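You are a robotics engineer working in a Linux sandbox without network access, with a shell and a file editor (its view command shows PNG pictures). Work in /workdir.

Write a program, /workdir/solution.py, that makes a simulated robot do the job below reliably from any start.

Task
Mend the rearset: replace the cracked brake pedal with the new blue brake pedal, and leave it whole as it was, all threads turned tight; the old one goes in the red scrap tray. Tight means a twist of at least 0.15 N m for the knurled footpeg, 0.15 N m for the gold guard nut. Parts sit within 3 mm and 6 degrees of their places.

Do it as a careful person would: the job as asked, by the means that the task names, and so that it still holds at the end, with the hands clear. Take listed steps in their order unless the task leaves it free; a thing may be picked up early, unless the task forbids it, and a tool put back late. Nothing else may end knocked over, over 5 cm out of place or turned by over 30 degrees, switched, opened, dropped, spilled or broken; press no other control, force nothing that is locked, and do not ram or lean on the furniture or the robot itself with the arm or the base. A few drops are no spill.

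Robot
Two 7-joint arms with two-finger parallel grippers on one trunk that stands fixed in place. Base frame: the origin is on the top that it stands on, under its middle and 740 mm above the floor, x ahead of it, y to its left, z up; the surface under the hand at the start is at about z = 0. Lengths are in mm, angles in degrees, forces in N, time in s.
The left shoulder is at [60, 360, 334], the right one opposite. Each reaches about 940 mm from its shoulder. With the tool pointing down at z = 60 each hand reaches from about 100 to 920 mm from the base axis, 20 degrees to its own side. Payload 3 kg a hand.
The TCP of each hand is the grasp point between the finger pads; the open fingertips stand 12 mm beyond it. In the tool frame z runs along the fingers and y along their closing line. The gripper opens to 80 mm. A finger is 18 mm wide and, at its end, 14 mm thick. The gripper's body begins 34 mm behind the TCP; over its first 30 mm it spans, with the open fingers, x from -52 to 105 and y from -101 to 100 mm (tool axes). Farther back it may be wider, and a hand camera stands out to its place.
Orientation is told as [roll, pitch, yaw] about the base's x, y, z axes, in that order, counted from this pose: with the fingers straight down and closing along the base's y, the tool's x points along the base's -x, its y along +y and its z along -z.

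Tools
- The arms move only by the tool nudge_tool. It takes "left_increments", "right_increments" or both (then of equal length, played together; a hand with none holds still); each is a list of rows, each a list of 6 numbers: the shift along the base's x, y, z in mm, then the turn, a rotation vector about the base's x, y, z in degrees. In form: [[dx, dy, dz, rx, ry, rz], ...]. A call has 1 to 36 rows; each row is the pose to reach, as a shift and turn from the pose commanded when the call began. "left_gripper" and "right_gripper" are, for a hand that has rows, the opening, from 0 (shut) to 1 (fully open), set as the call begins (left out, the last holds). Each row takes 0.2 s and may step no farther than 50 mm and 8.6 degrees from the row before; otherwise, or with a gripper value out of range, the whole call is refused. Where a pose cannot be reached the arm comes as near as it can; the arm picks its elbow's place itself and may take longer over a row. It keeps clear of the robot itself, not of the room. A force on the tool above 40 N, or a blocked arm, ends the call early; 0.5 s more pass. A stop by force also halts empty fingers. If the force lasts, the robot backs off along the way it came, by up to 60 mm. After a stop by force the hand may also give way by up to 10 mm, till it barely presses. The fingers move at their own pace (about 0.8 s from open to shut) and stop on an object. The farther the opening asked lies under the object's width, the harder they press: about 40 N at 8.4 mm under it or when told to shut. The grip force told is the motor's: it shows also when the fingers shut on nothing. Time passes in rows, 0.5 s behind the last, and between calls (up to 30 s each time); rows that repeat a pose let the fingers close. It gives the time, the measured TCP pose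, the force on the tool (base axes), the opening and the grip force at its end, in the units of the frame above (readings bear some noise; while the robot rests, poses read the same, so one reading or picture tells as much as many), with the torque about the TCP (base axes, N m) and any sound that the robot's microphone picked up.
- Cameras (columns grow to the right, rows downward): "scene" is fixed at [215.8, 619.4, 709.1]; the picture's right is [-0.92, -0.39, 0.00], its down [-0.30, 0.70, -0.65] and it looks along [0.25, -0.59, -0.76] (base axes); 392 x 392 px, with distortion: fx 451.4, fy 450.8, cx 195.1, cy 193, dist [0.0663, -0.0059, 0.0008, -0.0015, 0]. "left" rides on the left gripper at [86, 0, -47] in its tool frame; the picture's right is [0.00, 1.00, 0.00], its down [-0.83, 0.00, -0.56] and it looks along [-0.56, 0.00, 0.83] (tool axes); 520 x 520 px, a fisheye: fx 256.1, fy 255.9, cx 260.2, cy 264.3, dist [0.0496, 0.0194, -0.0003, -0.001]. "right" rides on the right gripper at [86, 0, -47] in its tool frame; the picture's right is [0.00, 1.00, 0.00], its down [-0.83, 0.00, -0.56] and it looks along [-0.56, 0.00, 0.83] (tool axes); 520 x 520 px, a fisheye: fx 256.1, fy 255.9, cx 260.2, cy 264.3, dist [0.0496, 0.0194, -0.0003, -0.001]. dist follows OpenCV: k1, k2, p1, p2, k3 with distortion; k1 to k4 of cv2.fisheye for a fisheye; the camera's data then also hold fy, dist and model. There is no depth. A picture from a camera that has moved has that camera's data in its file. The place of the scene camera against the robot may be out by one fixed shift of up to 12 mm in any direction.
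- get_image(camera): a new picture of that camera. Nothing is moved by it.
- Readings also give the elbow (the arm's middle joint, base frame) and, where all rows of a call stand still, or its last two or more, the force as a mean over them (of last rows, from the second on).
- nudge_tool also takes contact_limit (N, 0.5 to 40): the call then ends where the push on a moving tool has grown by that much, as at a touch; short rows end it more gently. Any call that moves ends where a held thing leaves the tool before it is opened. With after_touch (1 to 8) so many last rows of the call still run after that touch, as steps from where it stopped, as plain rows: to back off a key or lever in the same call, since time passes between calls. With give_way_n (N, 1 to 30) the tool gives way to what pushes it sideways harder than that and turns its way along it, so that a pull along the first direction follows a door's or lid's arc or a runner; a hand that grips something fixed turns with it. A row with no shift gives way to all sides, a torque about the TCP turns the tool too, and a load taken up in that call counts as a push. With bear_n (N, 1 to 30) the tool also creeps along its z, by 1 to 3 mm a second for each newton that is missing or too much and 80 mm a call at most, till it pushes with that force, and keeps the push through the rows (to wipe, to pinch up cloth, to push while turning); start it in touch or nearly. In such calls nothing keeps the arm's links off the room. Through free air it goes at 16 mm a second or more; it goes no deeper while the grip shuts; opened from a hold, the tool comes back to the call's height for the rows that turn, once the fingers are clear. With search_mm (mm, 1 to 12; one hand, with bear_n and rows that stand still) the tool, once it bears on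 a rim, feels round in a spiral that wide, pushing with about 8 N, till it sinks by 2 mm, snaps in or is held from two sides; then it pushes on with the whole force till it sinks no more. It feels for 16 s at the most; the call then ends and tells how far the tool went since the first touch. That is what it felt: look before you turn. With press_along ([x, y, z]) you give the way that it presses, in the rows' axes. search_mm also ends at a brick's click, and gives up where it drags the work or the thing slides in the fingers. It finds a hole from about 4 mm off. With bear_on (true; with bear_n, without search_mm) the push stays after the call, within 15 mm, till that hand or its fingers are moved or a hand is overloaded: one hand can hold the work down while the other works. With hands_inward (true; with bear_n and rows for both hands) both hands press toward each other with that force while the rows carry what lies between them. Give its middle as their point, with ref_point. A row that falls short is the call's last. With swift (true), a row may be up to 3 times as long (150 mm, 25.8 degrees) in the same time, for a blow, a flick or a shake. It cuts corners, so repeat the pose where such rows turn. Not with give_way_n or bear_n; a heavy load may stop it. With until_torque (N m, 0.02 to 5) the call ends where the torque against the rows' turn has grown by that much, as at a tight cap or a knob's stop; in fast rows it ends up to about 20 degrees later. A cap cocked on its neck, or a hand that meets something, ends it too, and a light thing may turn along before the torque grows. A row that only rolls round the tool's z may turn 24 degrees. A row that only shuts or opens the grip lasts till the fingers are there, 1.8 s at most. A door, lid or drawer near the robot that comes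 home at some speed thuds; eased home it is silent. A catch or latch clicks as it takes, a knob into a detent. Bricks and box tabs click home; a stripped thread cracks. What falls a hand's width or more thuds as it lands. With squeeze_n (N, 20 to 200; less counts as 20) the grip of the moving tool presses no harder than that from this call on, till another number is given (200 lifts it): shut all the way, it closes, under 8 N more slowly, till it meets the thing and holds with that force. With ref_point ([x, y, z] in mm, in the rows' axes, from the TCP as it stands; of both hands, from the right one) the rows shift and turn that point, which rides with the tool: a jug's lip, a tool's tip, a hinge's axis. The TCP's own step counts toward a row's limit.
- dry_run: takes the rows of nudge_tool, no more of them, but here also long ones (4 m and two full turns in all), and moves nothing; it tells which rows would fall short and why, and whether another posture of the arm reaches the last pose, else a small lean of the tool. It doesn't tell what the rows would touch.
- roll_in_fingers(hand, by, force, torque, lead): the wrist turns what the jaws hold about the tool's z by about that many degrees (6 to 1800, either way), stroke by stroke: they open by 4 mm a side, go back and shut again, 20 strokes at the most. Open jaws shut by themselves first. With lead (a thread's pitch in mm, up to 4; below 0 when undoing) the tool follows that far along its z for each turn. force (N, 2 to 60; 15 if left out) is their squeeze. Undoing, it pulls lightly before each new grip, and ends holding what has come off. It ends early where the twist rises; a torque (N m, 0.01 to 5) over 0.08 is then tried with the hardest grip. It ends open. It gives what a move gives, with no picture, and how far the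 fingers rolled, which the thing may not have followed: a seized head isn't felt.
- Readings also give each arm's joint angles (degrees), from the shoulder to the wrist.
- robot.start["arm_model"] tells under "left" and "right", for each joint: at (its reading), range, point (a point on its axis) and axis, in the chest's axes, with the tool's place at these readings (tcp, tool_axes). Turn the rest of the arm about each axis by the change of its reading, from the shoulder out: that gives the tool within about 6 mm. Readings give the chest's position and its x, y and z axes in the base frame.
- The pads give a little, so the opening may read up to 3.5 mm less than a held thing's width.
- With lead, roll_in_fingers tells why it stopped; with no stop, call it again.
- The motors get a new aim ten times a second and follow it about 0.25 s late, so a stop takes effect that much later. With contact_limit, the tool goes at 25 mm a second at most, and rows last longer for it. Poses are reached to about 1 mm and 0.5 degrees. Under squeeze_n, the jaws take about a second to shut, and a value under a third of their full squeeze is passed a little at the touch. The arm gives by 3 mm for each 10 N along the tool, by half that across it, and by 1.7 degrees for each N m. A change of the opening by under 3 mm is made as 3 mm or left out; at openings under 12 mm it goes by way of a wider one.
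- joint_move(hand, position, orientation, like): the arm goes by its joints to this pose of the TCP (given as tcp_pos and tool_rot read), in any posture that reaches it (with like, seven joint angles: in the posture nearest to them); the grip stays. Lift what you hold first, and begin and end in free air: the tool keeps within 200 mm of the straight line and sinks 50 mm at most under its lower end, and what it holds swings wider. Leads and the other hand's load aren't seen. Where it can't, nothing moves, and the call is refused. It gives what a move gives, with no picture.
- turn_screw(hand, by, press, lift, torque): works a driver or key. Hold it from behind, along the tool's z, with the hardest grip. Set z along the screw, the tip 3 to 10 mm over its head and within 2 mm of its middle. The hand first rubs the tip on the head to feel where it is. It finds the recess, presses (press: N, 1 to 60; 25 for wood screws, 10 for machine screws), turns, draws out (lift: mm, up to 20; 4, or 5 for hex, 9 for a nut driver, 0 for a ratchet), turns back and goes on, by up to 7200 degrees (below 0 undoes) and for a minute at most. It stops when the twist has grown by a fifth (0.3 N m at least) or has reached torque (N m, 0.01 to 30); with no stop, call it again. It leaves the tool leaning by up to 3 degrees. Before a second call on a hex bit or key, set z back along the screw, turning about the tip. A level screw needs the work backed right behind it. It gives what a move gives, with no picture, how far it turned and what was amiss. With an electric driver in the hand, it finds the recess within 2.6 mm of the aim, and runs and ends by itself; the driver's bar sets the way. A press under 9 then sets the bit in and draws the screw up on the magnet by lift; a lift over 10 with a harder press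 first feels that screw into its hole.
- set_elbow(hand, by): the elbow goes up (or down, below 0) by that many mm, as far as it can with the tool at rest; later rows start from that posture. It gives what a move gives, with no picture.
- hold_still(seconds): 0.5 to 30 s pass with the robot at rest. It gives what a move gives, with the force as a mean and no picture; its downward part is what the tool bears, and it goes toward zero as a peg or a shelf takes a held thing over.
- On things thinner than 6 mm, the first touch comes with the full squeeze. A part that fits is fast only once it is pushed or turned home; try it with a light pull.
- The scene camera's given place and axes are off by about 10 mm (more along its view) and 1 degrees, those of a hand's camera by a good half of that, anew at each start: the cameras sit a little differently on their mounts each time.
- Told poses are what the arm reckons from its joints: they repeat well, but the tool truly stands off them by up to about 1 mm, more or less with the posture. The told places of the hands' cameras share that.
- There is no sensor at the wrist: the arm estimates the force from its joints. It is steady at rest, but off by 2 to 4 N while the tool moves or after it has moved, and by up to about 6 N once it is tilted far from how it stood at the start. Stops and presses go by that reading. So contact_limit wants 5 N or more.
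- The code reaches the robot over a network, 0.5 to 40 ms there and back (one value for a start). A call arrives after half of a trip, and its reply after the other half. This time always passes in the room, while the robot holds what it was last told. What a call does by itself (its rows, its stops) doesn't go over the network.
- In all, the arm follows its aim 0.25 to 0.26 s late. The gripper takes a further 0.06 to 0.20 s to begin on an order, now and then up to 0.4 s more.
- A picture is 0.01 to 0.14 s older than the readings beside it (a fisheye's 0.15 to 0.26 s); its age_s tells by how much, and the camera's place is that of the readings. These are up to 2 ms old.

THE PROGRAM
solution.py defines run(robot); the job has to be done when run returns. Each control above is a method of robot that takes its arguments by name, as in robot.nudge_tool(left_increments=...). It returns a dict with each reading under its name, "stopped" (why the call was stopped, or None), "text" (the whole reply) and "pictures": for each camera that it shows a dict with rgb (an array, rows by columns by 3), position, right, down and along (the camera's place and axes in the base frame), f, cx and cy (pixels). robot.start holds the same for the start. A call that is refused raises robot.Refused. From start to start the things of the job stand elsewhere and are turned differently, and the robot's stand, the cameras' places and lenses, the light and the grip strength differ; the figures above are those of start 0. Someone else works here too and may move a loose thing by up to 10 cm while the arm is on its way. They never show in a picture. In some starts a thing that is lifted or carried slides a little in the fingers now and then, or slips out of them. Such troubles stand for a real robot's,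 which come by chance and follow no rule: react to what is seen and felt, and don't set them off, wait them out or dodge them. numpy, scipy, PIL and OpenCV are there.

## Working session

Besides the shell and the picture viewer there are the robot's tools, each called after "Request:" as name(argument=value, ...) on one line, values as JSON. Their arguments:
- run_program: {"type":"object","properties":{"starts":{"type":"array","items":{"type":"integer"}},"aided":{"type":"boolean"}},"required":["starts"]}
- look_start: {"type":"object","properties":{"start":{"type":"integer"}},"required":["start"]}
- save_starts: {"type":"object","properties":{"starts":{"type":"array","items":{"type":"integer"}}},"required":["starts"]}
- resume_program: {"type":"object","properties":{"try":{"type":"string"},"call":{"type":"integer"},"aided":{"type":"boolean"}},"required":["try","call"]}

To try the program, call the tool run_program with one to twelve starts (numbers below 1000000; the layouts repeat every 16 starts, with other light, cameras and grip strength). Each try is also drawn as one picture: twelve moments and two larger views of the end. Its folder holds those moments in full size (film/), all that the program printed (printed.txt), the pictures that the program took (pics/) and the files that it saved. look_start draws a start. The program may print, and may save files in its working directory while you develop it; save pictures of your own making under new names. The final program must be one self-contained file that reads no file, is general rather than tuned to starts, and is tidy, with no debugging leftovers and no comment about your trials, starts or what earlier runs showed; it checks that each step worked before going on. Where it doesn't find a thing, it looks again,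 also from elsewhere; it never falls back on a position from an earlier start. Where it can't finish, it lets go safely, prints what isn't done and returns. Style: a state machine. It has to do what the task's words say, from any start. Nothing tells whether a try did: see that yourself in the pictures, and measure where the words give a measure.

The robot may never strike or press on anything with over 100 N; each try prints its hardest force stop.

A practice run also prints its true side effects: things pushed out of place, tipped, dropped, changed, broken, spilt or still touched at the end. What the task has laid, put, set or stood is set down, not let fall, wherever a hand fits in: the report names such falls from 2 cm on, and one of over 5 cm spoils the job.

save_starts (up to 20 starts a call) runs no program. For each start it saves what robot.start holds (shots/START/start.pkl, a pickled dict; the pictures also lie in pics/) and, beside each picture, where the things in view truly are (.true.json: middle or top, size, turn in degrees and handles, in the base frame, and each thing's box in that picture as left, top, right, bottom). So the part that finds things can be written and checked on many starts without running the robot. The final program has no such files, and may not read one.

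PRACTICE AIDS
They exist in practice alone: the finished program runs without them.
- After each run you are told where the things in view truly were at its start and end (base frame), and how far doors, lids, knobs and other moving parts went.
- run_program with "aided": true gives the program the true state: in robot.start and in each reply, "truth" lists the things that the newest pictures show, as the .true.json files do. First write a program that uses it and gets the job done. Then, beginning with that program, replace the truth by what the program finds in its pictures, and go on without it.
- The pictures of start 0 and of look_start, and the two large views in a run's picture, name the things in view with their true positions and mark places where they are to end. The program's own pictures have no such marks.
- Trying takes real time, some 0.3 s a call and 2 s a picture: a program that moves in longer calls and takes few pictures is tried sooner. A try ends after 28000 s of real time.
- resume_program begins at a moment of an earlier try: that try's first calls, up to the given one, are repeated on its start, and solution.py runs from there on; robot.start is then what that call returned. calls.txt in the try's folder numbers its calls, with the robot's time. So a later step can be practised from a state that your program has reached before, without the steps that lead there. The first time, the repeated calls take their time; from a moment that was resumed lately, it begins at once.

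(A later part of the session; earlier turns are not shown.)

```bash
cd /workdir; sed -n 1,330p src/f_job.py
```

```text
# ---------------------------------------------------------------------------- the job

class State(enum.Enum):
    SURVEY = enum.auto()
    PLAN = enum.auto()
    SIGHT = enum.auto()
    GRASP = enum.auto()
    UNSCREW = enum.auto()
    LIFT = enum.auto()
    CARRY = enum.auto()
    LAY = enum.auto()
    MOUNT = enum.auto()
    TIGHTEN = enum.auto()
    RELEASE = enum.auto()
    VERIFY = enum.auto()
    INSPECT = enum.auto()
    SEARCH = enum.auto()
    SHOVE = enum.auto()
    RECOVER = enum.auto()
    GIVE_UP = enum.auto()
    DONE = enum.auto()


class Job:
    """The state machine. Each state is a method of the same name that returns the next state.

    An errand is a part and the place that it has to get to. PLAN starts each one; SEARCH and
    RECOVER lead back to PLAN after a mishap.
    """
    ATTEMPTS = 60
    ROOMY = 320  # the cost up to which a hold has room enough

    def __init__(self, robot):
        self.mishaps = Trouble, robot.Refused
        self.arms = [Arm(robot, "right"), Arm(robot, "left")]
        self.footpeg = Footpeg("footpeg", Pose.at(z=47))
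        self.nuts = [Nut(f"guard nut {i + 1}", Pose.at(x, y, 59)) for i, (x, y) in enumerate(STUDS)]
        self.old, self.new = Pedal("cracked pedal", "rust"), Pedal("blue pedal", "blue")
        kept = [self.footpeg, *self.nuts, Guard("heel guard", Pose.at(-64, 3, 54))]
        self.parts = kept + [self.old, self.new]
        self.errands = ([(part, "table") for part in kept] + [(self.old, "tray"), (self.new, "jig")]
                        + [(part, "jig") for part in reversed(kept)])
        self.jig = self.tray = self.bench = None
        self.arm = self.part = self.grip = self.goal = self.bound_for = self.target = None
        self.aside, self.attempts, self.failures, self.shifted = False, 0, [], set()

    def run(self):
        state = State.SURVEY
        while state is not State.DONE:
            if state in (State.PLAN, State.RECOVER):
                self.attempts += 1
                state = state if self.attempts <= self.ATTEMPTS else State.GIVE_UP
            try:
                state = getattr(self, state.name.lower())()
            except self.mishaps as trouble:
                print(f"{state.name.lower()}: {trouble}")
                state = State.RECOVER

    # ------------------------------------------------------------------------ getting about

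    def lying_parts(self, without=None):
        return [part for part in self.parts if part is not without and part.place not in ("hand", "lost")]

    def loose_parts(self, without):
        return [part for part in self.lying_parts(without) if part.place in ("table", "astray")]

    def bodies(self, without=None):
        return ([(ROBOT_BODY, Pose.at()), (JIG_BODY, self.jig), (TRAY_BODY, self.tray)]
                + [(part.body, part.pose) for part in self.lying_parts(without)])

    def take_arm(self, arm):
        for other in self.arms:
            if other is not arm:
                other.rest()
        self.arm = arm

    def hand_points(self, pose):
        """The underside of the working hand and of its load on the way to pose, in the hand frame."""
        arm = self.arm
        points = [arm.palm_points(max(pose, arm.pose, key=lambda hand: hand.tilt)), finger_points(arm.opening)]
        if self.part and self.part.place == "hand":
            points.append(self.grip.hand.inverse()(self.part.corners))
        return np.vstack(points)

    def travel(self, pose):
        """Up to the least height that clears all on the way, across, and down to pose.

        The hand turns as it goes, or at the start, at the end or in mid-table, whichever lets it stay lowest.
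        """
        self.bench.set(self.bodies())
        arm, points, self.target = self.arm, self.hand_points(pose), pose
        start, end = arm.here, arm.aim(pose)
        stations = [[arm.aim(arm.within_reach(Pose.at(*point[:3], yaw=yaw))) for yaw in (start[5], end[5])]
                    for point in (start, end, (260, 0, 0), (340, 0, 0))]
        options = []
        for way in ([end], *([*turn, end] for turn in stations)):
            aims = [start, *arm.through(way, 15)]
            tight, roomy = (np.array([aim[2] + self.bench.rise_needed(Pose.at(*aim)(points), level) for aim in aims])
                            for level in (0, 1))
            height = max(min(roomy.max(), tight.max() + 60) + 10 + 10 * min(4, len(self.failures)), start[2], end[2])
            if (tight < [arm.ceiling(aim) for aim in aims]).all():
                options.append((max(height, roomy.max()) + 10 * len(way),
                                [np.r_[aim[:2], height, aim[3:]] for aim in [start, *way]] + [end]))
        if not options:
            raise OutOfReach("there is no clear way")
        for aim in min(options, key=first)[1]:
            if np.linalg.norm(arm.capped(aim) - arm.here) > 2:
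                arm.go(aim)

    def withdraw(self):
        """Lets go, and lifts the open fingers clear."""
        arm = self.arm
        if arm.opening < self.grip.width + 8:
            arm.jaws(self.grip.width + JAW_ROOM)
        arm.go(arm.at_height(arm.here[2] + 45), step=15)

    def holding(self):
        return abs(self.arm.opening - self.grip.width) < 3.5

    def check_hold(self):
        if not self.holding():
            raise Trouble(f"the {self.part.name} has left the fingers")

    def stroke_start(self, rise, way):
        """The hand's pose for the next stroke, when the part stands this far up its thread."""
        part = self.part
        height = part.grips[0].hand.p[2] + np.clip(rise, part.hover, part.thread)
        return self.arm.stroke_start(self.seat(part, self.arm)([0, 0, height]), way)

    def turn(self, way, rise, most, **options):
        """Works the thread stroke by stroke, for so many turns at most. Returns what stopped it, and the turns made."""
        arm, part, turns = self.arm, self.part, 0
        for stroke in range(math.ceil(most * 360 / arm.STROKE)):
            if stroke or not self.holding():
                arm.wind_back(self.stroke_start(rise - way * turns * part.pitch, way))
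            stop, turned = arm.roll(way * min(arm.STROKE, most * 360), part.pitch, **options)
            turns += turned
            if "nothing" in stop:
                part.place = "lost"
            if stop:
                return stop, turns
        return "", turns

    # ------------------------------------------------------------------------ planning

    def leave_unfinished(self):
        """Notes that the part is on the jig, but due to be taken off again."""
        self.part.place, self.part.pose = "jig", self.seat(self.part, self.arm)
        self.put_straight(self.part)

    def put_straight(self, part):
        """Makes it the next errand to stand part on free table."""
        part.place = "astray" if part.place == "table" else part.place
        if self.errands[:1] != [(part, "table")]:
            self.errands.insert(0, (part, "table"))
        return State.PLAN

    @staticmethod
    def seat(part, arm):
        return arm.jig * part.seat

    def ease(self, part, place, arm, grip, hand):
        """The cost of holding part at place with the hand at this pose; infinite where that can't be."""
        cost = sum(300 * ramp(np.linalg.norm(pose.R - hand.R), 1, 0) for other, pose in self.failures
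                   if other is arm and np.linalg.norm(pose.p[:2] - hand.p[:2]) < 50)
        if part.pitch and place == "jig":
            hand = arm.twisted(hand.p, 0)
            cost += 4 * max(0, 420 - arm.polar(hand.p)[0])
        cost += arm.strain(hand)
        palm = hand(arm.palm_points(hand))
        if cost == math.inf or self.bench.rise_needed(palm) > 0:
            return math.inf
        if place in ("jig", "tray"):
            return cost
        return cost + self.bench.squeeze(palm) + self.bench.squeeze(hand(grip.fingers))

    def spots(self, part, stance, near):
        """Costs and poses on bare table for part, cheapest first: near, but out of the way of what is to come."""
        x, y = np.meshgrid(self.bench.XS[::4], self.bench.YS[::4])
        places = np.c_[x.ravel(), y.ravel()]
        places = places[(self.bench.room[self.bench.cells(places)] > 30) & (places[:, 0] > 150)]
        hurdles = self.bench.grown(self.bench.clutter, 80)[self.bench.cells(np.linspace(near[:2], places, 12))]
        cost = np.linalg.norm(places - near[:2], axis=1) + 2 * np.maximum(0, hurdles.max(0) - 80)
        if stance.tilt > 30:
            cost += 10 * np.maximum(0, 120 - self.bench.room[self.bench.cells(places)])
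        busy = [(np.zeros(2), 230), (self.jig([-20, 30, 0]), 1.4 * part.gap), *((arm.shoulder, 300) for arm in self.arms)]
        busy += [(self.tray([0, y, 0]), part.gap) for y in (-40, 40)]
        busy += [(point, max(part.gap, other.gap)) for other in self.loose_parts(part) for point in other.handles()]
        for point, gap in busy:
            short = np.maximum(0, gap - np.linalg.norm(places - point[:2], axis=1))
            cost += short * (3 + short / 15)
        stances = headings(stance.shifted(*-stance(part.grips[0].hand.p)[:2]), 15)
        for i in np.argsort(cost)[:250]:
            for pose in (turned.shifted(*places[i]) for turned in stances):
                if self.bench.room[self.bench.cells(pose(part.corners))].min() > 22:
                    yield cost[i], pose

    def goals(self, part, place, arm, grip, hand):
        if place == "table":
            return self.spots(part, grip.stance, hand.p)
        if place == "tray":
            return [(abs(x), self.tray * Pose.at(x, 0, TRAY_FLOOR, yaw=yaw) * Pose.at(-38.5, 4))
                    for x in (0, -15, 15) for yaw in (90, -90)]
        seat = self.seat(part, arm)
        return [(0, Pose.at(*seat.p, yaw=arm.stroke_start(seat.p, 1).yaw - grip.hand.yaw) if part.pitch else seat)]

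    def goal_for(self, part, place, arm, grip, hand, onward=None):
        """The cost and the pose at place to which this hold best brings part.

        For a stopover, onward is the place that has to be open from there, and the most that the hold for it may cost.
        """
        best = math.inf, None
        for cost, goal in self.goals(part, place, arm, grip, hand):
            if cost >= best[0]:
                break
            end = goal * grip.hand
            cost += self.ease(part, place, arm, grip, end) + 0.15 * abs(arm.twist(end) - arm.twist(hand))
            if cost < best[0] and (not onward or self.hold_for(part, goal, "table", *onward)):
                best = cost, goal
        return best

    def hold_for(self, part, pose, origin, place, limit, stopover=False):
        """The arm and grip that best bring part from pose to place, or to a stopover on its way; None if none can."""
        grips, spare_grips = part.grips_at(pose)
        holds = []
        for arm, grip in itertools.product(self.arms, [*grips, *spare_grips] if stopover else grips):
            hand = pose * grip.hand
            change = 0.1 * abs(wrap(hand.yaw - arm.here[5])) if arm is self.arm else 60
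            holds.append((self.ease(part, origin, arm, grip, hand) + grip.cost + change, arm, grip, hand))
        place, onward = ("table", (place, limit / 2)) if stopover else (place, None)
        least, best = math.inf, None
        for cost, arm, grip, hand in sorted(holds, key=first)[:48]:
            if cost >= min(limit, least) or (best and place == "table"):
                break
            cost += self.goal_for(part, place, arm, grip, hand, onward)[0]
            if cost < least:
                least, best = cost, (arm, grip)
        return best

    def pushes(self, part):
        """Cost, arm, and first and last pose of each straight push that brings part nearer to open table."""
        corners = part.pose(part.corners)
        middle, tip = corners.mean(0), Grip(Pose.at(), -JAW_ROOM)
        for heading, length in itertools.product(headings(step=20), (30, 60, 90)):
            way = heading([1, 0, 0])
            start = middle + way * (((corners - middle) @ way).min() - 20) + [0, 0, 15]
            gain = self.bench.crowding(middle) - self.bench.crowding(middle + length * way)
            swept = np.vstack([corners + step * way for step in range(15, length + 1, 15)])
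            if gain <= 0 or (self.bench.heights[self.bench.cells(swept)] > swept[:, 2] + 4).any():
                continue
            for arm, lean in itertools.product(self.arms, LEANS[::2]):
                for hand in headings(Pose.at(pitch=lean), 20):
                    ends = hand.shifted(*start), hand.shifted(*start + (length + 8) * way)
                    cost = max(self.ease(part, "table", arm, tip, pose) for pose in ends)
                    if cost < math.inf:
                        yield cost + 2 * abs(lean) - 30 * gain, arm, *ends

    # ------------------------------------------------------------------------ finding

    def look_from(self, pose):
        """A picture from pose, or from as near to it as the hand safely gets."""
        pose = self.arm.within_reach(pose)
        self.bench.set(self.bodies())
        with contextlib.suppress(OutOfReach):
            self.travel(pose.shifted(z=max(0, self.bench.rise_needed(pose(self.hand_points(pose))) + 10)))
        return self.arm.look()

    def look_down_on(self, point):
        return self.look_from(Pose.at(*point[:2], 270, yaw=self.arm.here[5]) * Pose.at(40))

    def overviews(self, arms):
        """Pictures of the whole table from high up, taken as they are asked for; each attempt has its own viewpoints."""
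        off = 20 * (self.attempts % 3)
        for arm, (x, y, z, yaw) in itertools.product(arms, ((300, 0, 330, 0), (345, -245, 310, -45), (330, 50, 310, -180))):
            self.take_arm(arm)
            aim = arm.aim(arm.within_reach(Pose.at(x + off, (y + off) * arm.side, z, yaw=yaw * arm.side)))
            height = max(z, arm.here[2])
            arm.go(arm.at_height(height))
            arm.go(np.r_[aim[:2], height, aim[3:]])
            arm.go(aim)
            yield arm.look()

    def single_out(self, part, view):
        """The view without the other parts, some of which have the same colour."""
        for other in self.lying_parts(without=part):
            view.ignore(other.shape, other.pose)
        return view

    @staticmethod
    def find_anywhere(name, shape, views):
        for view in views:
            pose = find(view, shape, headings(), (290, 0), 420, cell=3.5)
            if pose:
                return pose
        raise Trouble(f"the {name} is not to be seen")

    def find_tray(self):
        arm = self.arm
        self.tray = self.find_anywhere("tray", TRAY, itertools.chain([self.look_down_on(self.tray.p)], self.overviews([arm])))

    def in_tray(self, part, pose):
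        corners = self.tray.inverse()(pose(part.corners))
        return (np.abs(corners[:, :2]) < [72, 112]).all() and corners[:, 2].min() < TRAY_FLOOR + 6

    def locate(self, part, hand):
        """The pose of part, which should stand on the table under hand, from close by; None if it isn't there."""
        view = self.look_from(Pose.at(*hand.p[:2], part.height + 55, yaw=hand.yaw) * Pose.at(45))
        stances = [Pose.at(yaw=part.pose.yaw)] if part.pitch else headings()
        return find(self.single_out(part, view), part.shape, stances, part.pose.p, 35, part.cell)

    def out_of_place(self, parts):
        """Those of the parts that a look at the jig doesn't show in their seats."""
        view = self.look_from(self.arm.twisted(self.jig([0, 10, 180]), 0) * Pose.at(20))
        amiss = []
        for part in parts:
            seat = self.seat(part, self.arm)
            pose, agreement = fit([view], part.shape, seat, LEVEL[:2], reaches=(4, 2, 2))
            if agreement < 0.15 or np.linalg.norm(pose.p - seat.p) > 3:
                amiss.append(part)
        return amiss

    def clues(self, part):
        """Poses that part may have: where it was last, then what looks most like it in one wide view after another."""
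        def untried(points):
            apart = np.linalg.norm(points[..., None, :] - np.array([pose.p[:2] for pose in tried]), axis=-1)
            return (apart.min(-1) > 40) & (self.bench.clutter[self.bench.cells(points)] < 30)

        tried = [part.pose]
        yield part.pose
        arms = sorted(self.arms, key=lambda arm: arm is not self.arm)
```

```bash
cd /workdir; sed -n 330,623p src/f_job.py
```

```text
        arms = sorted(self.arms, key=lambda arm: arm is not self.arm)
        for view in itertools.chain([self.look_down_on(part.pose.p)], self.overviews(arms)):
            self.single_out(part, view)
            score, pose = max((match([view], shape, stances, (290, 0), 420, 2.5, untried)
                               for shape, stances in part.rests), key=first)
            if score > 0.3:
                tried.append(pose)
                yield pose

    def examine(self, part, clue):
        """Looks at a clue from two sides. Returns the pose of part, or None."""
        point = clue(part.corners.mean(0))
        above = Pose.at(*point)
        self.take_arm(min(self.arms, key=lambda arm: np.linalg.norm(arm.within_reach(above).p - point)
                          + 40 * (arm is not self.arm)))
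        self.bench.set(self.bodies())
        point[2] = self.bench.padded[-1][self.bench.cells(point)] + part.height + 65
        views = [self.single_out(part, self.look_from(self.arm.twisted(point, twist) * Pose.at(30)))
                 for twist in sorted((-55, 55), key=lambda twist: abs(twist - self.arm.twist(self.arm.pose)))]
        return recognise(views, part, clue.p, self.bench)

    def place_of(self, part, pose):
        off = self.seat(part, self.arm).inverse() * pose
        if (np.linalg.norm(off.p[:2]) < 3 and abs(off.p[2]) < part.thread + 4 and off.tilt < 8
                and (part.pitch or abs(off.yaw) < 6)):
            return "jig"
        if part is self.old and self.in_tray(part, pose):
            return "tray"
        return "table" if pose.tilt < 4 and abs(pose.p[2]) < 2 else "astray"

    # ------------------------------------------------------------------------ states

    def survey(self):
        """Calibrates each hand's camera on the jig, finds the things and maps the table."""
        for arm in self.arms:
            arm.go(arm.at_height(arm.HIGH))
        views = []
        for arm in self.arms:
            arm.mount = Pose.at()
            own = list(self.overviews([arm]))
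            _, rough = max((match([view], [PLATE] + FITTED_NUTS, headings(step=5), (260, 0), 260, cell=4)
                            for view in own), key=first)
            arm.mount, self.jig, _ = calibrate(own, arm.mount, rough)
            for part in self.parts:
                part.pose = self.jig * part.seat
            self.tray = self.find_anywhere("tray", TRAY, own + views)
            self.new.pose, self.new.place = self.find_anywhere("blue pedal", self.new.shape, own + views), "table"
            self.bench = Bench(own + views, self.bodies())
            for twist, ahead in ((-135, 20), (-45, 45), (45, 0), (135, 30))[::arm.side]:
                own.append(self.look_from(arm.twisted(self.jig([-15, 22, 160]), twist) * Pose.at(ahead)))
            arm.mount, arm.jig, agreement = calibrate(own, arm.mount, self.jig)
            if agreement < 0.5:
                raise Trouble(f"the {arm.name} camera's pictures don't fit the jig")
            views += own
        self.jig = self.arm.jig
        self.bench = Bench(views, self.bodies())
        return State.PLAN

    def plan(self):
        """Picks the next errand, and the arm and grip for it: a roomy hold if there is one, by a stopover if need be."""
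        while self.errands and self.errands[0][0].place == self.errands[0][1]:
            self.errands.pop(0)
        if not self.errands:
            return State.INSPECT
        part, place = self.errands[0]
        self.part = part
        if part.place == "lost":
            return State.SEARCH
        self.bench.set(self.bodies(without=part))
        crowding = [other for other in self.loose_parts(part) if other.crowds(part) and other not in self.shifted]
        for limit, self.aside in itertools.product((self.ROOMY, 2 * self.ROOMY, math.inf), (False, True)):
            if crowding and limit == math.inf:
                self.shifted.add(crowding[0])
                return self.put_straight(crowding[0])
            hold = self.hold_for(part, part.pose, part.place, place, limit, self.aside)
            if hold:
                arm, self.grip = hold
                self.take_arm(arm)
                arm.untangle()
                return State.SIGHT
        if part.place == "jig":
            raise Trouble(f"no hand can bring the {part.name} to the {place}")
        return State.SHOVE

    def sight(self):
        """Looks at the loose things of the errand just before they are needed, as they may have been moved."""
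        part, place = self.errands[0]
        if place == "tray":
            self.find_tray()
        if part.place != "table":
            return State.GRASP
        pose = self.locate(part, part.pose * self.grip.hand)
        if not pose:
            return State.SEARCH
        change, part.pose = part.pose.inverse() * pose, pose
        return State.PLAN if np.linalg.norm(change.p) > 8 or abs(change.yaw) > 8 else State.GRASP

    def grasp(self):
        arm, part, grip = self.arm, self.part, self.grip
        threaded = part.pitch and part.place == "jig"
        if part.place == "jig":
            part.pose = self.seat(part, arm)
        hand = self.stroke_start(0, -1) if threaded else part.pose * grip.hand
        arm.jaws(grip.width + (TURNING_ROOM if threaded else JAW_ROOM))
        self.travel(hand.shifted(z=40))
        if arm.lower(hand, 8, 0, limit=9) and arm.here[2] > hand.p[2] + 4:
            raise Trouble(f"the fingers met something above the {part.name}")
        met = part.pose.inverse() * arm.pose
        arm.jaws(0)
        if not self.holding():
            part.place = "lost"
            raise Trouble(f"the jaws shut to {arm.opening} mm on the {part.name}")
        if part.pose.tilt < 30:
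            self.grip = Grip(part.settled(grip.hand, met), grip.width)
        return State.UNSCREW if threaded else State.LIFT

    def unscrew(self):
        arm, part = self.arm, self.part
        lead = part.pitch * arm.STROKE / 360
        for rise in np.arange(lead, part.thread + 4 * part.pitch, lead):
            self.check_hold()
            height = arm.here[2] - part.seat.p[2]
            if arm.undo():
                self.grip = Grip(Pose.at(z=height - part.thread + lead / 2), self.grip.width)
                return State.LIFT
            arm.jaws(self.grip.width + TURNING_ROOM)
            arm.wind_back(self.stroke_start(rise, -1))
            arm.jaws(0)
        raise Trouble(f"the {part.name} doesn't come off")

    def lift(self):
        arm, part, start = self.arm, self.part, self.arm.here
        clear = arm.at_height(max(start[2] + 12, self.grip.hand.p[2] + 75 if part.place == "jig" else 0))
        origin, part.place = part.place, "hand"
        stuck = all(arm.feel(clear, 4, limit=15) for _ in range(2))
        self.check_hold()
        if stuck:
            arm.feel(start, 2, limit=35)
            part.place = origin
            raise Trouble(f"the {part.name} is stuck")
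        return State.CARRY

    def carry(self):
        """Brings the part over its place, or over a spot on the table where it is to be set aside."""
        arm, part, place = self.arm, self.part, self.errands[0][1]
        self.bench.set(self.bodies())
        choices = [(place, None), ("table", (place, self.ROOMY / 2)), ("table", (place, math.inf)), ("table", None)]
        for self.bound_for, onward in choices[self.aside:]:
            _, self.goal = self.goal_for(part, self.bound_for, arm, self.grip, arm.pose, onward)
            if self.goal:
                break
        else:
            raise Trouble(f"there is no place for the {part.name}")
        above = part.entry + 22 - self.goal.p[2] if self.bound_for == "jig" else 32
        self.travel((self.goal * self.grip.hand).shifted(z=above))
        self.check_hold()
        return State.MOUNT if self.bound_for == "jig" else State.LAY

    def lay(self):
        """Sets the part down by touch; one that hangs askew in the fingers is pressed flat."""
        arm, part, hand = self.arm, self.part, self.goal * self.grip.hand
        touched = arm.lower(hand, 6, 10)
        if arm.here[2] > hand.p[2] + 3:
            arm.feel(arm.aim(hand), 1.0, limit=10)
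        self.check_hold()
        if not touched or (arm.here[2] > hand.p[2] + 12 and not self.aside):
            raise Trouble(f"the {part.name} doesn't come down on the {self.bound_for}")
        return State.RELEASE

    def mount(self):
        """Lowers the part over its studs until it bears on its seat or on its thread.

        A threaded part that stops short has missed its stud or slid down in the fingers; feeling sideways tells which.
        """
        arm, part = self.arm, self.part
        depth = part.entry - self.goal.p[2] - part.thread
        for x, y, yaw in part.probes:
            hand = self.goal * Pose.at(x, y, part.thread, yaw=yaw) * self.grip.hand
            touched = arm.lower(hand, depth + 4, 4)
            if not part.pitch and 1.5 < arm.here[2] - hand.p[2] < 10:
                arm.feel(arm.at_height(hand.p[2] - 4), 1.0, limit=12)
            self.check_hold()
            if touched and (arm.here[2] < hand.p[2] + 2.5 or (part.pitch and arm.feel_for_hole())):
                return State.TIGHTEN if part.pitch else State.RELEASE
            if arm.feel(arm.at_height(hand.p[2] + depth + 22), 2, limit=20) and self.holding():
                self.leave_unfinished()
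                raise Trouble(f"the {part.name} is caught on its stud")
        raise Trouble(f"the {part.name} doesn't go over its stud")

    def tighten(self):
        """Turns the part home; where the fingers only slip round it there, they back it off and take a new run."""
        part = self.part
        self.leave_unfinished()
        stop, turns = self.turn(1, part.thread, part.thread / part.pitch + 1, torque=part.torque)
        for torque in (part.torque, part.torque - 0.02, part.torque - 0.04):
            stop = stop or self.turn(-1, 0, 0.35)[0] or self.turn(1, 0, 1, torque=torque)[0]
        if "torque asked" not in stop or turns < part.thread / part.pitch - 1.5:
            raise Trouble(f"the {part.name} is not tight after {turns:.1f} turns. {stop}")
        self.errands.pop(0)
        return State.RELEASE

    def release(self):
        part = self.part
        part.place = self.bound_for
        part.pose = self.seat(part, self.arm) if part.place == "jig" else self.goal
        self.withdraw()
        return State.VERIFY if part is self.new or part.place != "jig" else State.PLAN

    def verify(self):
        """Checks that the part has come to lie where it should."""
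        part = self.part
        if part.place == "jig":
            return State.SEARCH if self.out_of_place([part]) else State.PLAN
        if part.place == "tray":
            self.find_tray()
            return State.PLAN if self.in_tray(part, part.pose) else State.SEARCH
        pose = part.pose.tilt < 1 and self.locate(part, Pose.at(*part.pose.p, yaw=self.arm.here[5]))
        if not pose:
            return State.SEARCH
        part.pose = pose
        return State.PLAN

    def inspect(self):
        """A last look at the rearset; then the hands go clear."""
        for part in self.out_of_place([self.new, self.footpeg, *self.nuts]):
            print(f"The {part.name} is not to be seen in its place.")
        self.arm.rest()
        return State.DONE

    def search(self):
        """Finds a part that isn't where it was. One that doesn't stand properly is first put on the table."""
        part = self.part
        part.place = "lost"
        for clue in self.clues(part):
            pose = self.examine(part, clue)
            if pose:
                part.place = self.place_of(part, pose)
                part.pose = Pose.at(*pose.p[:2], yaw=pose.yaw) if part.place == "table" else pose
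                amiss = part.place == "astray" or (part.place == "jig" and part.pitch)
                return self.put_straight(part) if amiss else State.PLAN
        raise Trouble(f"the {part.name} is not to be seen")

    def shove(self):
        """Pushes a part that no grip can get at with the side of the shut fingers."""
        push = min(self.pushes(self.part), key=first, default=None)
        if not push:
            raise Trouble(f"no hand can get at the {self.part.name}")
        _, arm, start, end = push
        self.take_arm(arm)
        arm.jaws(0)
        self.travel(start.shifted(z=40))
        arm.lower(start, 8, 0)
        arm.feel(np.r_[end.p[:2], arm.here[2:]], 4, limit=10)
        arm.go(arm.at_height(arm.here[2] + 45), step=15)
        return State.SEARCH

    def recover(self):
        """Sets aside what is still held, so as to take it anew; else gets the hand clear."""
        arm, part = self.arm, self.part
        if not self.grip:
            return State.SURVEY
        if part.place == "hand":
            arm.jaws(0)
        if part.place == "hand" and not self.holding():
            below = arm.pose * self.grip.hand.inverse()
            part.place, part.pose = "lost", Pose.at(*below.p[:2], yaw=below.yaw)
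        else:
            self.failures.append((arm, self.target))
        if part.place == "hand":
            self.aside = True
            return State.CARRY
        with contextlib.suppress(*self.mishaps):
            self.withdraw()
        return State.SEARCH if part.place == "astray" else State.PLAN

    def give_up(self):
        """Sets down what is held, gets the hands clear and tells what is left to do."""
        if self.part and self.part.place == "hand" and self.holding():
            self.aside = True
            with contextlib.suppress(*self.mishaps):
                self.carry()
            with contextlib.suppress(*self.mishaps):
                self.arm.feel(self.arm.at_height(0), 1.5)
                self.withdraw()
        for arm in self.arms:
            with contextlib.suppress(*self.mishaps):
                arm.jaws(45)
                arm.rest()
        print("Not done:", ", ".join(f"{part.name} to the {place}" for part, place in self.errands) or "the last look")
        return State.DONE


def run(robot):
    Job(robot).run()
```

```bash
cd /workdir; cat dev/build.sh dev/spy.py dev/h_drop.py dev/e2e.py dev/off_all.sh dev/lg.sh; cat dev/all; ls runs
```

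```text
#!/bin/bash
# usage: build.sh [final | hookfile]
cd /workdir
if [ "$1" = final ]; then cat src/[a-z]_*.py > solution.py
else cat src/[a-z]_*.py dev/spy.py $1 > solution.py; fi
python3 -m pyflakes solution.py 2>/dev/null; python3 -c "import ast;ast.parse(open('solution.py').read())" && wc -l solution.py


# ---- development wrapper
import pickle as _pk, time as _tm, traceback as _tb
np.set_printoptions(suppress=True, linewidth=220)
def _P(p): return None if p is None else np.r_[p.p, p.angles].round(2).tolist()
class Spy:
    def __init__(s, robot):
        s.robot, s.start, s.Refused = robot, robot.start, robot.Refused
        s.f = open("log.txt", "w", buffering=1); s.n = 0; s.job = None; s.state = ""; s.t = 0; s.meta = []; s.truth = None; s.dry = False
    def log(s, *a): print(*a, file=s.f)
    def true(s):
        j = s.job
        if not (s.truth and j.part): return
        key = {"footpeg": "footpeg", "heel guard": "heel", "cracked pedal": "cracked", "blue pedal": "blue"}.get(j.part.name, "nut")
        for t in s.truth:
            if key in t["name"] and "centre" in t:
                s.log("      T", key, t["centre"], t["yaw"], "tilt", t["tilt"], t["foot_top_z"], "inhand", j.arm.pose.inverse()(t["centre"]).round(1), round(wrap(t["yaw"] - j.arm.here[5]), 1))
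    def __getattr__(s, name):
        def call(**kw):
            try: r = getattr(s.robot, name)(**kw)
            except s.Refused as e:
                s.log("REFUSED", name, e); raise
            s.n += 1; s.t = r.get("time_s", s.t); s.truth = r.get("truth") or s.truth
            if name == "get_image":
                j = s.job; arm = next(a for a in j.arms if a.name == kw["camera"]) if kw["camera"] != "scene" else j.arm
                s.truth = r.get("truth")
                s.meta.append(dict(n=s.n, cam=kw["camera"], state=s.state, part=j.part and j.part.name, here=arm.here, open=arm.opening, mount=_P(arm.mount), jig=_P(arm.jig), grip=_P(j.grip and j.grip.hand), truth=s.truth,
                                   poses={p.name: (_P(p.pose), p.place) for p in j.parts}, pic={k: v for k, v in r["pictures"][kw["camera"]].items() if k != "rgb"}))
                _pk.dump(s.meta, open("meta.pkl", "wb"))
                s.log("  %d PIC %s" % (s.n, kw["camera"]))
                return r
            if name == "dry_run":
                if "fall short" in r["text"] or not s.dry: s.log("  %d dry" % s.n, r["text"][:260])
                s.dry = True; return r
            h = kw.get("hand") or next((k.split("_")[0] for k in kw if k.endswith("_increments")), None)
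            if h:
                rows = kw.get(h + "_increments"); opt = {k.replace(h + "_", ""): (round(v, 2) if isinstance(v, float) else v) for k, v in kw.items() if not k.endswith("_increments") and k != "hand"}
                skip = ("stopped", "text", "time_s", "truth", "pictures", "chest", "left_", "right_", "arm_model")
                ex = {k[:40]: str(v)[:90] for k, v in r.items() if not k.startswith(skip) and "joints allow" not in k and not k.startswith(("head pan", "stops so"))}
                s.log("  %d %.0f %s %s" % (s.n, s.t, h[0].upper(), name[:4]), "%dx%s" % (len(rows), np.round(rows[-1], 1).tolist()) if rows else "", opt or "", "->", r[h + "_tcp_pos"], r[h + "_tool_rot"],
                      "F", r[h + "_force"], "op", r[h + "_opening"], "j", np.round(r[h + "_joint angles"]).astype(int).tolist(), (r["stopped"] or "")[:150], ex or "")
            return r
        return call
def run(robot):
    global print
    import builtins, warnings, collections; warnings.simplefilter("ignore")
    spy = Spy(robot); job = spy.job = Job(spy); t0 = _tm.time(); said = collections.Counter()
    def print(*a): said[" ".join(map(str, a))[-600:] if "Traceback" in str(a) or "Error" in str(a) else " ".join(map(str, a))[:70]] += 1
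    def wrapped(name, method):
        def state():
            if spy.t > LIMIT: print("dev stop"); raise StopIteration
            spy.state = name; c0 = _tm.process_time()
            spy.log(name.upper(), job.part.name if job.part else "", "t=%.0f" % spy.t)
            try: nxt = method()
            except Trouble as e:
                spy.log("TROUBLE", e); spy.true(); raise
            if name == "survey":
                for a in job.arms: spy.log("   cal", a.name, _P(a.mount), _P(a.jig))
            if name in ("plan", "sight", "grasp", "carry", "search", "verify", "unscrew") and job.part:
                spy.log("   =", job.arm.name, job.part.name, job.part.place, "pose", _P(job.part.pose), "grip", _P(job.grip and job.grip.hand), "aside" if job.aside else "", "goal", _P(job.goal), job.bound_for, "cpu %.1f" % (_tm.process_time() - c0))
            if name != 'plan': spy.true()
            DEV(job, spy, name, nxt)
            return nxt
        return state
    for st in State:
        if st is not State.DONE: setattr(job, st.name.lower(), wrapped(st.name.lower(), getattr(job, st.name.lower())))
    try: SETUP(job, spy); job.run()
    except StopIteration: pass
    except Exception:
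        spy.log(_tb.format_exc()); print(_tb.format_exc()[-600:])
    builtins.print(" | ".join(k + (" x%d" % n if n > 1 else "") for k, n in said.items() if k != "carry: -").replace("the ", "")[:900])
LIMIT = 2300
def DEV(job, spy, name, nxt): pass
def SETUP(job, spy): pass
LIMIT = 2200
def SETUP(job, spy):
    import random
    rnd = random.Random(int(spy.start["pictures"]["scene"]["rgb"].sum()))
    peg, n1, n2, g, old, new = job.parts
    job.errands = [(peg, "table"), (peg, "jig"), (n1, "table"), (n1, "jig"), (n2, "table"), (g, "table"), (g, "jig"), (old, "tray"), (new, "jig")]
    plan = set(job.errands) - {(n2, "table")}; job.ATTEMPTS = 10000; last = [0, None]
    for arm in job.arms:
        def freely(aims, arm=arm, plain=arm.play_freely):
            key = job.errands and job.errands[0]
            if spy.state == "carry" and key in plan and not job.aside and np.linalg.norm(aims[-1][:2] - arm.here[:2]) > 40:
                plan.discard(key); k = rnd.randint(1, len(aims))
                plain(aims[:k])
                arm.play(aims[k - 1:k + 1], **{arm.name + "_gripper": (job.grip.width + 20) / 80}); arm.jaws(0)
                spy.log("DROP", job.part.name, arm.here.round(), "jig", job.jig.inverse()(arm.here[:3]).round())
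                last[:] = job.attempts, job.part
                raise Trouble("-")
            plain(aims)
        arm.play_freely = freely
    carry, planning = job.carry, job.plan
    def carry2():
        if job.errands[0][1] == "jig" and job.errands[0] not in plan and job.part is not new and not job.aside: job.errands[0] = (job.part, "table")
        return carry()
    def plan2():
        if last[1] and job.attempts > last[0] + 16 and job.part is last[1]:
            spy.log("FAILED", job.part.name); print("FAILED", job.part.name)
            job.errands = [e for e in job.errands if e[0] is not last[1]]; last[1] = None
        return planning()
    job.carry, job.plan, job.inspect = carry2, plan2, lambda: State.DONE
"""Whole state machine, kinematics only; one loose thing is moved by up to 10 cm."""
__name__='x'
exec(open('/workdir/dev/offline.py').read())
import warnings,collections; warnings.simplefilter('ignore')
seed=int(sys.argv[1]); far=float(sys.argv[2]); find0=find; find=lambda v,*a,**k: v.pose if isinstance(v,Part) else find0(v,*a,**k)
import builtins; ims=[]; okc=0
for n,run in enumerate(sys.argv[3:]):
    rng=np.random.default_rng(seed*100+n); f,job=setup(run); out=[]; t0=time.time()
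    job.new.pose=job.new.pose.moved(np.r_[rng.normal(0,2,2),0,0,0,rng.normal(0,1)]); extra=[(job.new.body,job.new.pose,(0,200,255))]
    print=lambda *a: out.append('<%s>'%' '.join(map(str,a)).replace('the ','')[:40])
    for a in job.arms: a.look=lambda: None
    job.single_out=lambda part,view: part
    job.find_tray=lambda: job.look_down_on(job.tray.p)
    def uns():
        a=job.arm; a.go(a.aim(a.twisted(a.here[:3]+[0,0,8],110))); job.grip=Grip(Pose.at(z=job.part.grips[0].hand.p[2]),job.grip.width); return State.LIFT
    def down():
        a=job.arm; a.go(a.aim(job.goal*job.grip.hand)); out.append(a.name[0].upper()+job.part.name[:2]+'>'+job.bound_for[:2]+'%.0f'%max(p[2] for p in f.paths[-40:]))
        if job.bound_for!='jig': extra.append((job.part.body,job.goal,(255,60,60)))
        return State.RELEASE
    victim=[job.parts[rng.choice([0,1,2,3,5,5,5])]]; sight=job.sight; shove=job.shove
    def sight2():
        p=job.part
        if victim and p is victim[0] and p.place=='table' and far:
            victim.pop(); job.bench.set(job.bodies(without=p))
            for _ in range(200):
                q=p.pose.shifted(*Pose.at(yaw=rng.uniform(0,360))([rng.uniform(40,far),0,0]))
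                if job.bench.room[job.bench.cells(q(p.corners))].min()>8: p.pose=q; break
            out.append('MOVED'); extra.append((p.body,p.pose,(255,0,255))); return State.PLAN
        return sight()
    def shove2():
        push=min(job.pushes(job.part),key=first,default=None); shove(); out.append('SHOVE')
        d=push[3].p-push[2].p; job.part.pose=job.part.pose.shifted(*d*(1-8/np.linalg.norm(d))); return State.SEARCH
    def search():
        job.part.place='table'; return State.PLAN
    job.unscrew=uns; job.out_of_place=lambda parts: []; job.inspect=lambda: State.DONE; job.lay=job.mount=down; job.sight=sight2; job.search=search; job.shove=shove2; job.ATTEMPTS=30; job.survey=lambda: State.PLAN
    job.run(); ok=not job.errands; okc+=ok
    odd=[k+('x%d'%v if v>1 else '') for k,v in collections.Counter(o for o in out if o[0] in '<S').items()]
    if odd or time.time()-t0>15: builtins.print('L%d'%(int(run[9:])%16),'OK' if ok else 'FAIL','%.0fs'%(time.time()-t0),sum('>' in o[1:5] for o in out),' '.join(odd),flush=True)
    if not ok: ims.append(picture(job,f,extra))
builtins.print(okc,'of',n+1)
if ims: sheet(ims,3,'/tmp/e2e_%d.png'%seed)
#!/bin/bash
cd /workdir
(python3 dev/offline.py $(awk 'NR%2' dev/all) & python3 dev/offline.py $(awk 'NR%2==0' dev/all); wait) 2>&1 | sed 's/start//' | awk '{print $1%16, $0}' | sort -n | awk '{printf "%s[%s c%s n%s z%s%s] ", ($1!=p?"\nL"$1" ":""), $3,$5,$6,$7,($8?" "$8" "$9" "$10" "$11" "$12" "$13" "$14:""); p=$1} BEGIN{p=-1}' | tr '\n' ' '; echo
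#!/bin/bash
# compact view of a log on stdin
sed -E -e 's/stopped in row ([0-9]+) \((left|right) hand\): /S\1 /; s/the force on the tool changed by as much as was asked.*/touch/; s/\[|\]|,|\x27//g; s/ nudg//; s/squeeze_n: 200 //; s/contact_limit/cl/; s/-0\.0 /0 /g; s/\.0\b//g; s/ +/ /g' | cut -c1-${1:-230}
017_start15
017_start26
017_start4
017_start5
017_start8
017_start9
019_start32
019_start33
019_start34
019_start35
019_start37
019_start38
019_start39
019_start41
019_start43
019_start44
019_start45
019_start46
020_start33
020_start34
020_start39
020_start44
020_start45
020_start46
021_start0
021_start1
021_start2
021_start3
021_start4
021_start5
021_start6
021_start8
002_start0
003_start0
004_start0
005_start0
006_start0
007_start0
008_start0
009_start0
010_start0
011_start1
011_start10
011_start15
011_start4
011_start7
011_start9
012_start0
012_start1
012_start10
012_start12
012_start13
012_start14
012_start2
012_start3
012_start5
012_start6
012_start8
012_start9
013_start0
013_start1
013_start10
013_start13
013_start5
013_start9
014_start11
014_start15
014_start16
014_start17
014_start18
014_start21
014_start24
014_start26
014_start4
014_start7
015_start18
016_start1
016_start12
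016_start14
016_start15
016_start2
016_start26
016_start3
016_start4
016_start5
016_start7
016_start8
016_start9
017_start15
017_start26
017_start4
017_start5
017_start8
017_start9
018_start3
019_start32
019_start33
019_start34
019_start35
019_start37
019_start38
019_start39
019_start41
019_start43
019_start44
019_start45
019_start46
020_start33
020_start34
020_start39
020_start44
020_start45
020_start46
021_start0
021_start1
021_start2
021_start3
021_start4
021_start5
021_start6
021_start8
```

```bash
cd /workdir; cat dev/offline.py dev/mc.py; cat dev/ed.py
```

```text
exec(open('/workdir/dev/lib.py').read())
class Fake:
    class Refused(Exception): pass
    def __init__(s):
        s.h={'left':np.array([300.,0,330,0,0,0]),'right':np.array([430.,-620,430,0,0,-35])}; s.op={'left':80,'right':80}; s.start=s.reply(); s.paths=[]; s.t=0; s.state=''
    def reply(s,stop=None):
        r={'stopped':stop}
        for n,h in s.h.items():
            side=1 if n=='left' else -1; az=math.degrees(math.atan2(h[1]-360*side,h[0]-60))
            r[n+'_tcp_pos']=h[:3].tolist(); r[n+'_tool_rot']=[h[3],h[4],wrap(h[5])]; r[n+'_joint angles']=[0]*6+[(h[5]-az)*side]; r[n+'_opening']=s.op[n]; r[n+'_force']=[0,0,0]
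        return r
    def hold_still(s,**k): return s.reply()
    def dry_run(s,**k): return {'text':'every row is in reach'}
    def nudge_tool(s,**k):
        n='left' if 'left_increments' in k else 'right'; o=Pose.at(*s.h[n]); prev=np.zeros(6)
        assert len(k[n+'_increments'])<=36
        for row in k[n+'_increments']:
            row=np.array(row); assert np.linalg.norm(row[:3]-prev[:3])<=50 and np.linalg.norm(row[3:]-prev[3:])<=8.6; prev=row
            p=o.moved(row); s.h[n]=np.r_[p.p,p.angles[:2],s.h[n][5]+wrap(p.yaw-s.h[n][5])]; s.t+=.2
            if s.job.part and s.job.part.place=='hand': s.paths.append(s.h[n].copy())
            pts=p(np.vstack([s.job.hand_points(p),disc(0,0,60,0,175,step=20).level(175)]))
            for t in s.things:
                q=Pose.at(*t['centre'][:2],yaw=t['yaw']).inverse()(pts); sx,sy,sz=t['size']
                top=sz*np.clip(0.5+q[:,1]/sy+0.08,0,1) if 'leaflet' in t['name'] else t['centre'][2]+sz/2
                d=np.max([abs(q[:,0])-sx/2,abs(q[:,1])-sy/2,(q[:,2]-top)*(.6 if 'leaflet' in t['name'] else 1)],0).min()
                if d<min(s.clear.values(),default=999): s.worst=(s.state,s.job.part.name,s.h[n].round().tolist())
                s.clear[t['name'][-5:]]=min(s.clear.get(t['name'][-5:],999),round(d))
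        s.t+=.5
        if n+'_gripper' in k: s.op[n]=k[n+'_gripper']*80 or s.job.grip.width
        return s.reply()
def setup(run):
    f=Fake(); job=f.job=Job(f); c=cal(run); M=[m for m in metas(run) if m['state']=='survey']
    views=[mview(run,m,c[m['cam']][0]) for m in M]
    for a in job.arms: a.mount,a.jig=c[a.name]
    job.jig=c['left'][1]; job.arm=job.arms[1]; job.arms[0].resting=True
    for p in job.parts: p.pose=UP(M[-1]['poses'][p.name][0]); p.place=M[-1]['poses'][p.name][1]
    job.tray=job.find_anywhere('tray',TRAY,views[7:]); job.bench=Bench(views,job.bodies())
    f.things=list({(t['name'],tuple(t['centre'])):t for m in M for t in m['truth'] or [] if 'centre' in t and any(k in t['name'] for k in('pan','leaflet','awning'))}.values()); f.clear={}
    return f,job
def picture(job,f,extra):
    job.bench.set(job.bodies()); h=job.bench.padded[0]
    im=cv2.applyColorMap(np.uint8(np.clip(np.sqrt(h/280)*255,0,255)),cv2.COLORMAP_VIRIDIS)[...,::-1]
    im=cv2.resize(im,None,fx=2.5,fy=2.5,interpolation=cv2.INTER_NEAREST).copy()
    px=lambda p:np.int32(np.round((np.asarray(p)[...,:2]-[-100,-850])/2+1))
    for body,pose,col in extra:
        for pr in body: cv2.polylines(im,[px(pose(pr.level(0)))],True,col,1)
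    for p in f.paths: cv2.circle(im,tuple(px(p).tolist()),1,(255,255,255),-1)
    return im[170:680,40:340].transpose(1,0,2)[::-1,::-1]
if __name__=='__main__':
    ims=[]; find0=find; find=lambda v,*a,**k: v.pose if isinstance(v,Part) else find0(v,*a,**k)
    for run in sys.argv[1:]:
        f,job=setup(run); extra=[(job.new.body,job.new.pose,(0,200,255))]; out=[]; t0=time.time()
        for a in job.arms: a.look=lambda: None
        job.single_out=lambda part,view: part
        job.find_tray=lambda: job.look_down_on(job.tray.p)
        def uns():
            a=job.arm; a.go(a.aim(a.twisted(a.here[:3]+[0,0,8],30))); job.grip=Grip(Pose.at(z=job.part.grips[0].hand.p[2]),job.grip.width); return State.LIFT
        job.unscrew=uns
        job.out_of_place=lambda parts: []
        job.inspect=lambda: State.DONE
        def down():
            a=job.arm; a.go(a.aim(job.goal*job.grip.hand)); hs=[p[2] for p in f.paths[n0[0]:]]
            out.append('%s:%s>%s r%.0f/%.0f tw%.0f/%.0f z%.0f'%(a.name[0].upper(),job.part.name[:2]+job.part.name[-1],job.bound_for[:2],r0[0],a.polar(a.here)[0],r0[1],a.twist(a.pose),max(hs)))
            if job.bound_for!='jig': extra.append((job.part.body,job.goal,(255,60,60)))
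            return State.RELEASE
        n0=[0]; r0=[0,0]; lift=job.lift
        def lift2():
            n0[0]=len(f.paths); r0[:]=job.arm.polar(job.arm.here)[0],job.arm.twist(job.arm.pose); return lift()
        job.lift=lift2; job.lay=job.mount=down
        state=State.PLAN
        try:
            while state is not State.DONE: f.state=state.name; state=getattr(job,state.name.lower())()
        except Trouble as e: out.append('TROUBLE %s'%e)
        print(run[4:],'%.0fs %.0f'%(time.time()-t0,f.t),min(f.clear.values()),len(out),max(int(o.split(' z')[-1]) for o in out if ' z' in o),(f.worst,' | '.join(out)) if len(sys.argv)<6 else out[-1]*('TROUBLE' in out[-1])); ims.append(picture(job,f,extra))
    sheet(ims,3)
"""Monte Carlo: a part lies somewhere near the jig; can the planner get it on?"""
__name__='x'
exec(open('/workdir/dev/offline.py').read())
import warnings,collections; warnings.simplefilter('ignore')
kind=sys.argv[1]; N=int(sys.argv[2]); rng=np.random.default_rng(1)
RUNS=['019_start%d'%s for s in (32,33,34,35,37,38,39,41,43,44,45,46)]+['017_start%d'%s for s in (4,8,26,15)]
res=collections.Counter(); ims=[]; T=[]
for run in RUNS:
    f,job=setup(run); home={p:(p.pose,p.place) for p in job.parts}; err=list(job.errands)
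    for k in range(N):
        for p,(a,b) in home.items(): p.pose,p.place=a,b
        part={'peg':job.footpeg,'nut':job.nuts[1],'nutside':job.nuts[1],'nutdown':job.nuts[1],'guard':job.parts[3],'guarddown':job.parts[3],'pedal':job.new,'pedalside':job.new,'pegup':job.footpeg}[kind]
        for p in job.parts[:4]:
            if p is part: break
            job.errands=[(p,'table')]; job.plan(); hand=p.pose*job.grip.hand
            p.pose=job.goal_for(p,'table',job.arm,job.grip,job.arm.twisted(hand.p,30) if p.pitch else hand)[1]; p.place='table'
        if part is job.new: job.old.place='lost'
        job.bench.set(job.bodies(without=part))
        st=part.rests[{'peg':1,'guarddown':1,'nutside':1,'nutdown':2,'pedalside':1+k%2}.get(kind,0)][1][0]
        while True:
            pose=(Pose.at(yaw=rng.uniform(0,360))*st); c=pose(part.corners.mean(0)); w=job.jig([0,60,0])+rng.normal(0,110,3)
            pose=pose.shifted(*(w-c)[:2])
            if job.bench.heights[job.bench.cells(np.vstack([pose(part.corners),w]))].max()==0: break
        part.pose=pose; part.place='table' if pose.tilt<1 else 'astray'; want='jig' if pose.tilt<1 else 'table'; out=[]; extra=[(part.body,pose,(255,0,0))]; t0=time.time(); f.paths=[]
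        for step in range(5):
            job.errands=[(part,want)]
            try:
                while (nx:=job.plan()) is State.PLAN: pass
                if nx is State.SHOVE:
                    push=min(job.pushes(job.part),key=first,default=None)
                    if not push: raise Trouble()
                    d=push[3].p-push[2].p; job.part.pose=job.part.pose.shifted(*d*(1-8/np.linalg.norm(d))); out.append('P'); continue
            except Trouble: out.append('X'); break
            p=job.part; hand=p.pose*job.grip.hand; bad=job.bench.rise_needed(hand(job.grip.fingers))>0
            p.place='hand'; job.arm.here=job.arm.aim(hand.shifted(z=12)); f.h[job.arm.name]=job.arm.here.copy(); job.arm.opening=f.op[job.arm.name]=job.grip.width
            try: job.carry()
            except Trouble as e: out.append('C:%s'%str(e)[:20]); break
            out.append(('o' if p is not part else 's' if job.aside else 'r')+'!'*int(bad))
            p.pose=job.goal; p.place='table'; extra.append((p.body,p.pose,(255,255,0)))
            if p is part and (job.bound_for=='jig' or (want=='table' and job.goal.tilt<part.tipping)): break
            if job.goal.tilt>p.tipping: p.place='astray'
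        if len(sys.argv)>3: print(run,out,round(time.time()-t0,1),flush=True)
        res[' '.join(out)]+=1; T.append(time.time()-t0)
        if out[-1][0] in 'XCo' and len(ims)<12: part.place='astray'; ims.append(picture(job,f,extra)[60:260,80:420])
print(kind,dict(res.most_common()),'cpu mean %.1f max %.1f'%(np.mean(T),max(T)))
if ims: sheet(ims,3,'/tmp/mc_%s.png'%kind)
def sub(f,a,b):
    f={'a':'src/a_geometry.py','b':'src/b_things.py','c':'src/c_vision.py','d':'src/d_arm.py','e':'src/e_bench.py','f':'src/f_job.py'}.get(f,f)
    s=open('/workdir/'+f).read(); assert s.count(a)==1,(f,s.count(a),a); open('/workdir/'+f,'w').write(s.replace(a,b))
```

```bash
cd /workdir; python3 dev/offline.py 019_start41 017_start9 017_start5; time python3 dev/e2e.py 1 100 019_start41
```

```text
start41 21s 280 7 11 256 (('GRASP', 'blue pedal', [300.0, -370.0, 14.0, 0.0, 0.0, -218.0]), 'L:fog>ta r507/522 tw30/36 z142 | L:gu1>ta r465/626 tw30/106 z99 | L:gu2>ta r510/572 tw30/-87 z96 | L:hed>ta r451/622 tw16/-79 z256 | L:crl>tr r507/387 tw12/-107 z96 | L:bll>ta r653/676 tw-115/-27 z68 | L:bll>ji r768/507 tw-101/12 z96 | L:hed>ji r622/451 tw-79/16 z256 | L:gu2>ji r572/510 tw-87/110 z106 | L:gu1>ji r626/465 tw106/110 z106 | L:fog>ji r522/507 tw36/110 z142')
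start9 21s 279 3 11 142 (('GRASP', 'blue pedal', [320.0, -250.0, 14.0, 0.0, 0.0, -83.0]), 'L:fog>ta r506/522 tw30/36 z142 | L:gu1>ta r465/626 tw30/106 z98 | L:gu2>ta r510/536 tw30/68 z96 | L:hed>ta r451/622 tw16/26 z116 | L:crl>tr r506/387 tw12/-108 z96 | L:bll>ta r653/784 tw-115/99 z110 | L:bll>ji r663/506 tw29/12 z96 | L:hed>ji r622/451 tw26/16 z116 | L:gu2>ji r536/510 tw68/110 z106 | L:gu1>ji r626/465 tw106/110 z106 | L:fog>ji r522/506 tw36/110 z142')
start5 3s 301 16 11 256 (('LAY', 'guard nut 2', [380.0, 90.0, 14.0, 0.0, 0.0, 210.0]), 'R:fog>ta r416/394 tw30/-66 z131 | R:gu1>ta r502/652 tw30/-114 z97 | R:gu2>ta r459/552 tw30/110 z96 | R:hed>ta r478/410 tw-27/17 z256 | R:crl>tr r416/671 tw-32/-121 z96 | L:bll>ta r663/614 tw-89/-94 z68 | L:bll>ji r716/374 tw-108/9 z106 | R:hed>ji r410/478 tw17/-27 z256 | R:gu2>ji r552/459 tw110/110 z106 | R:gu1>ji r652/502 tw-114/110 z106 | R:fog>ji r394/416 tw-66/110 z139')
L9 OK 20s 11 
1 of 1
real	0m21.418s
user	0m21.450s
sys	0m0.136s
```

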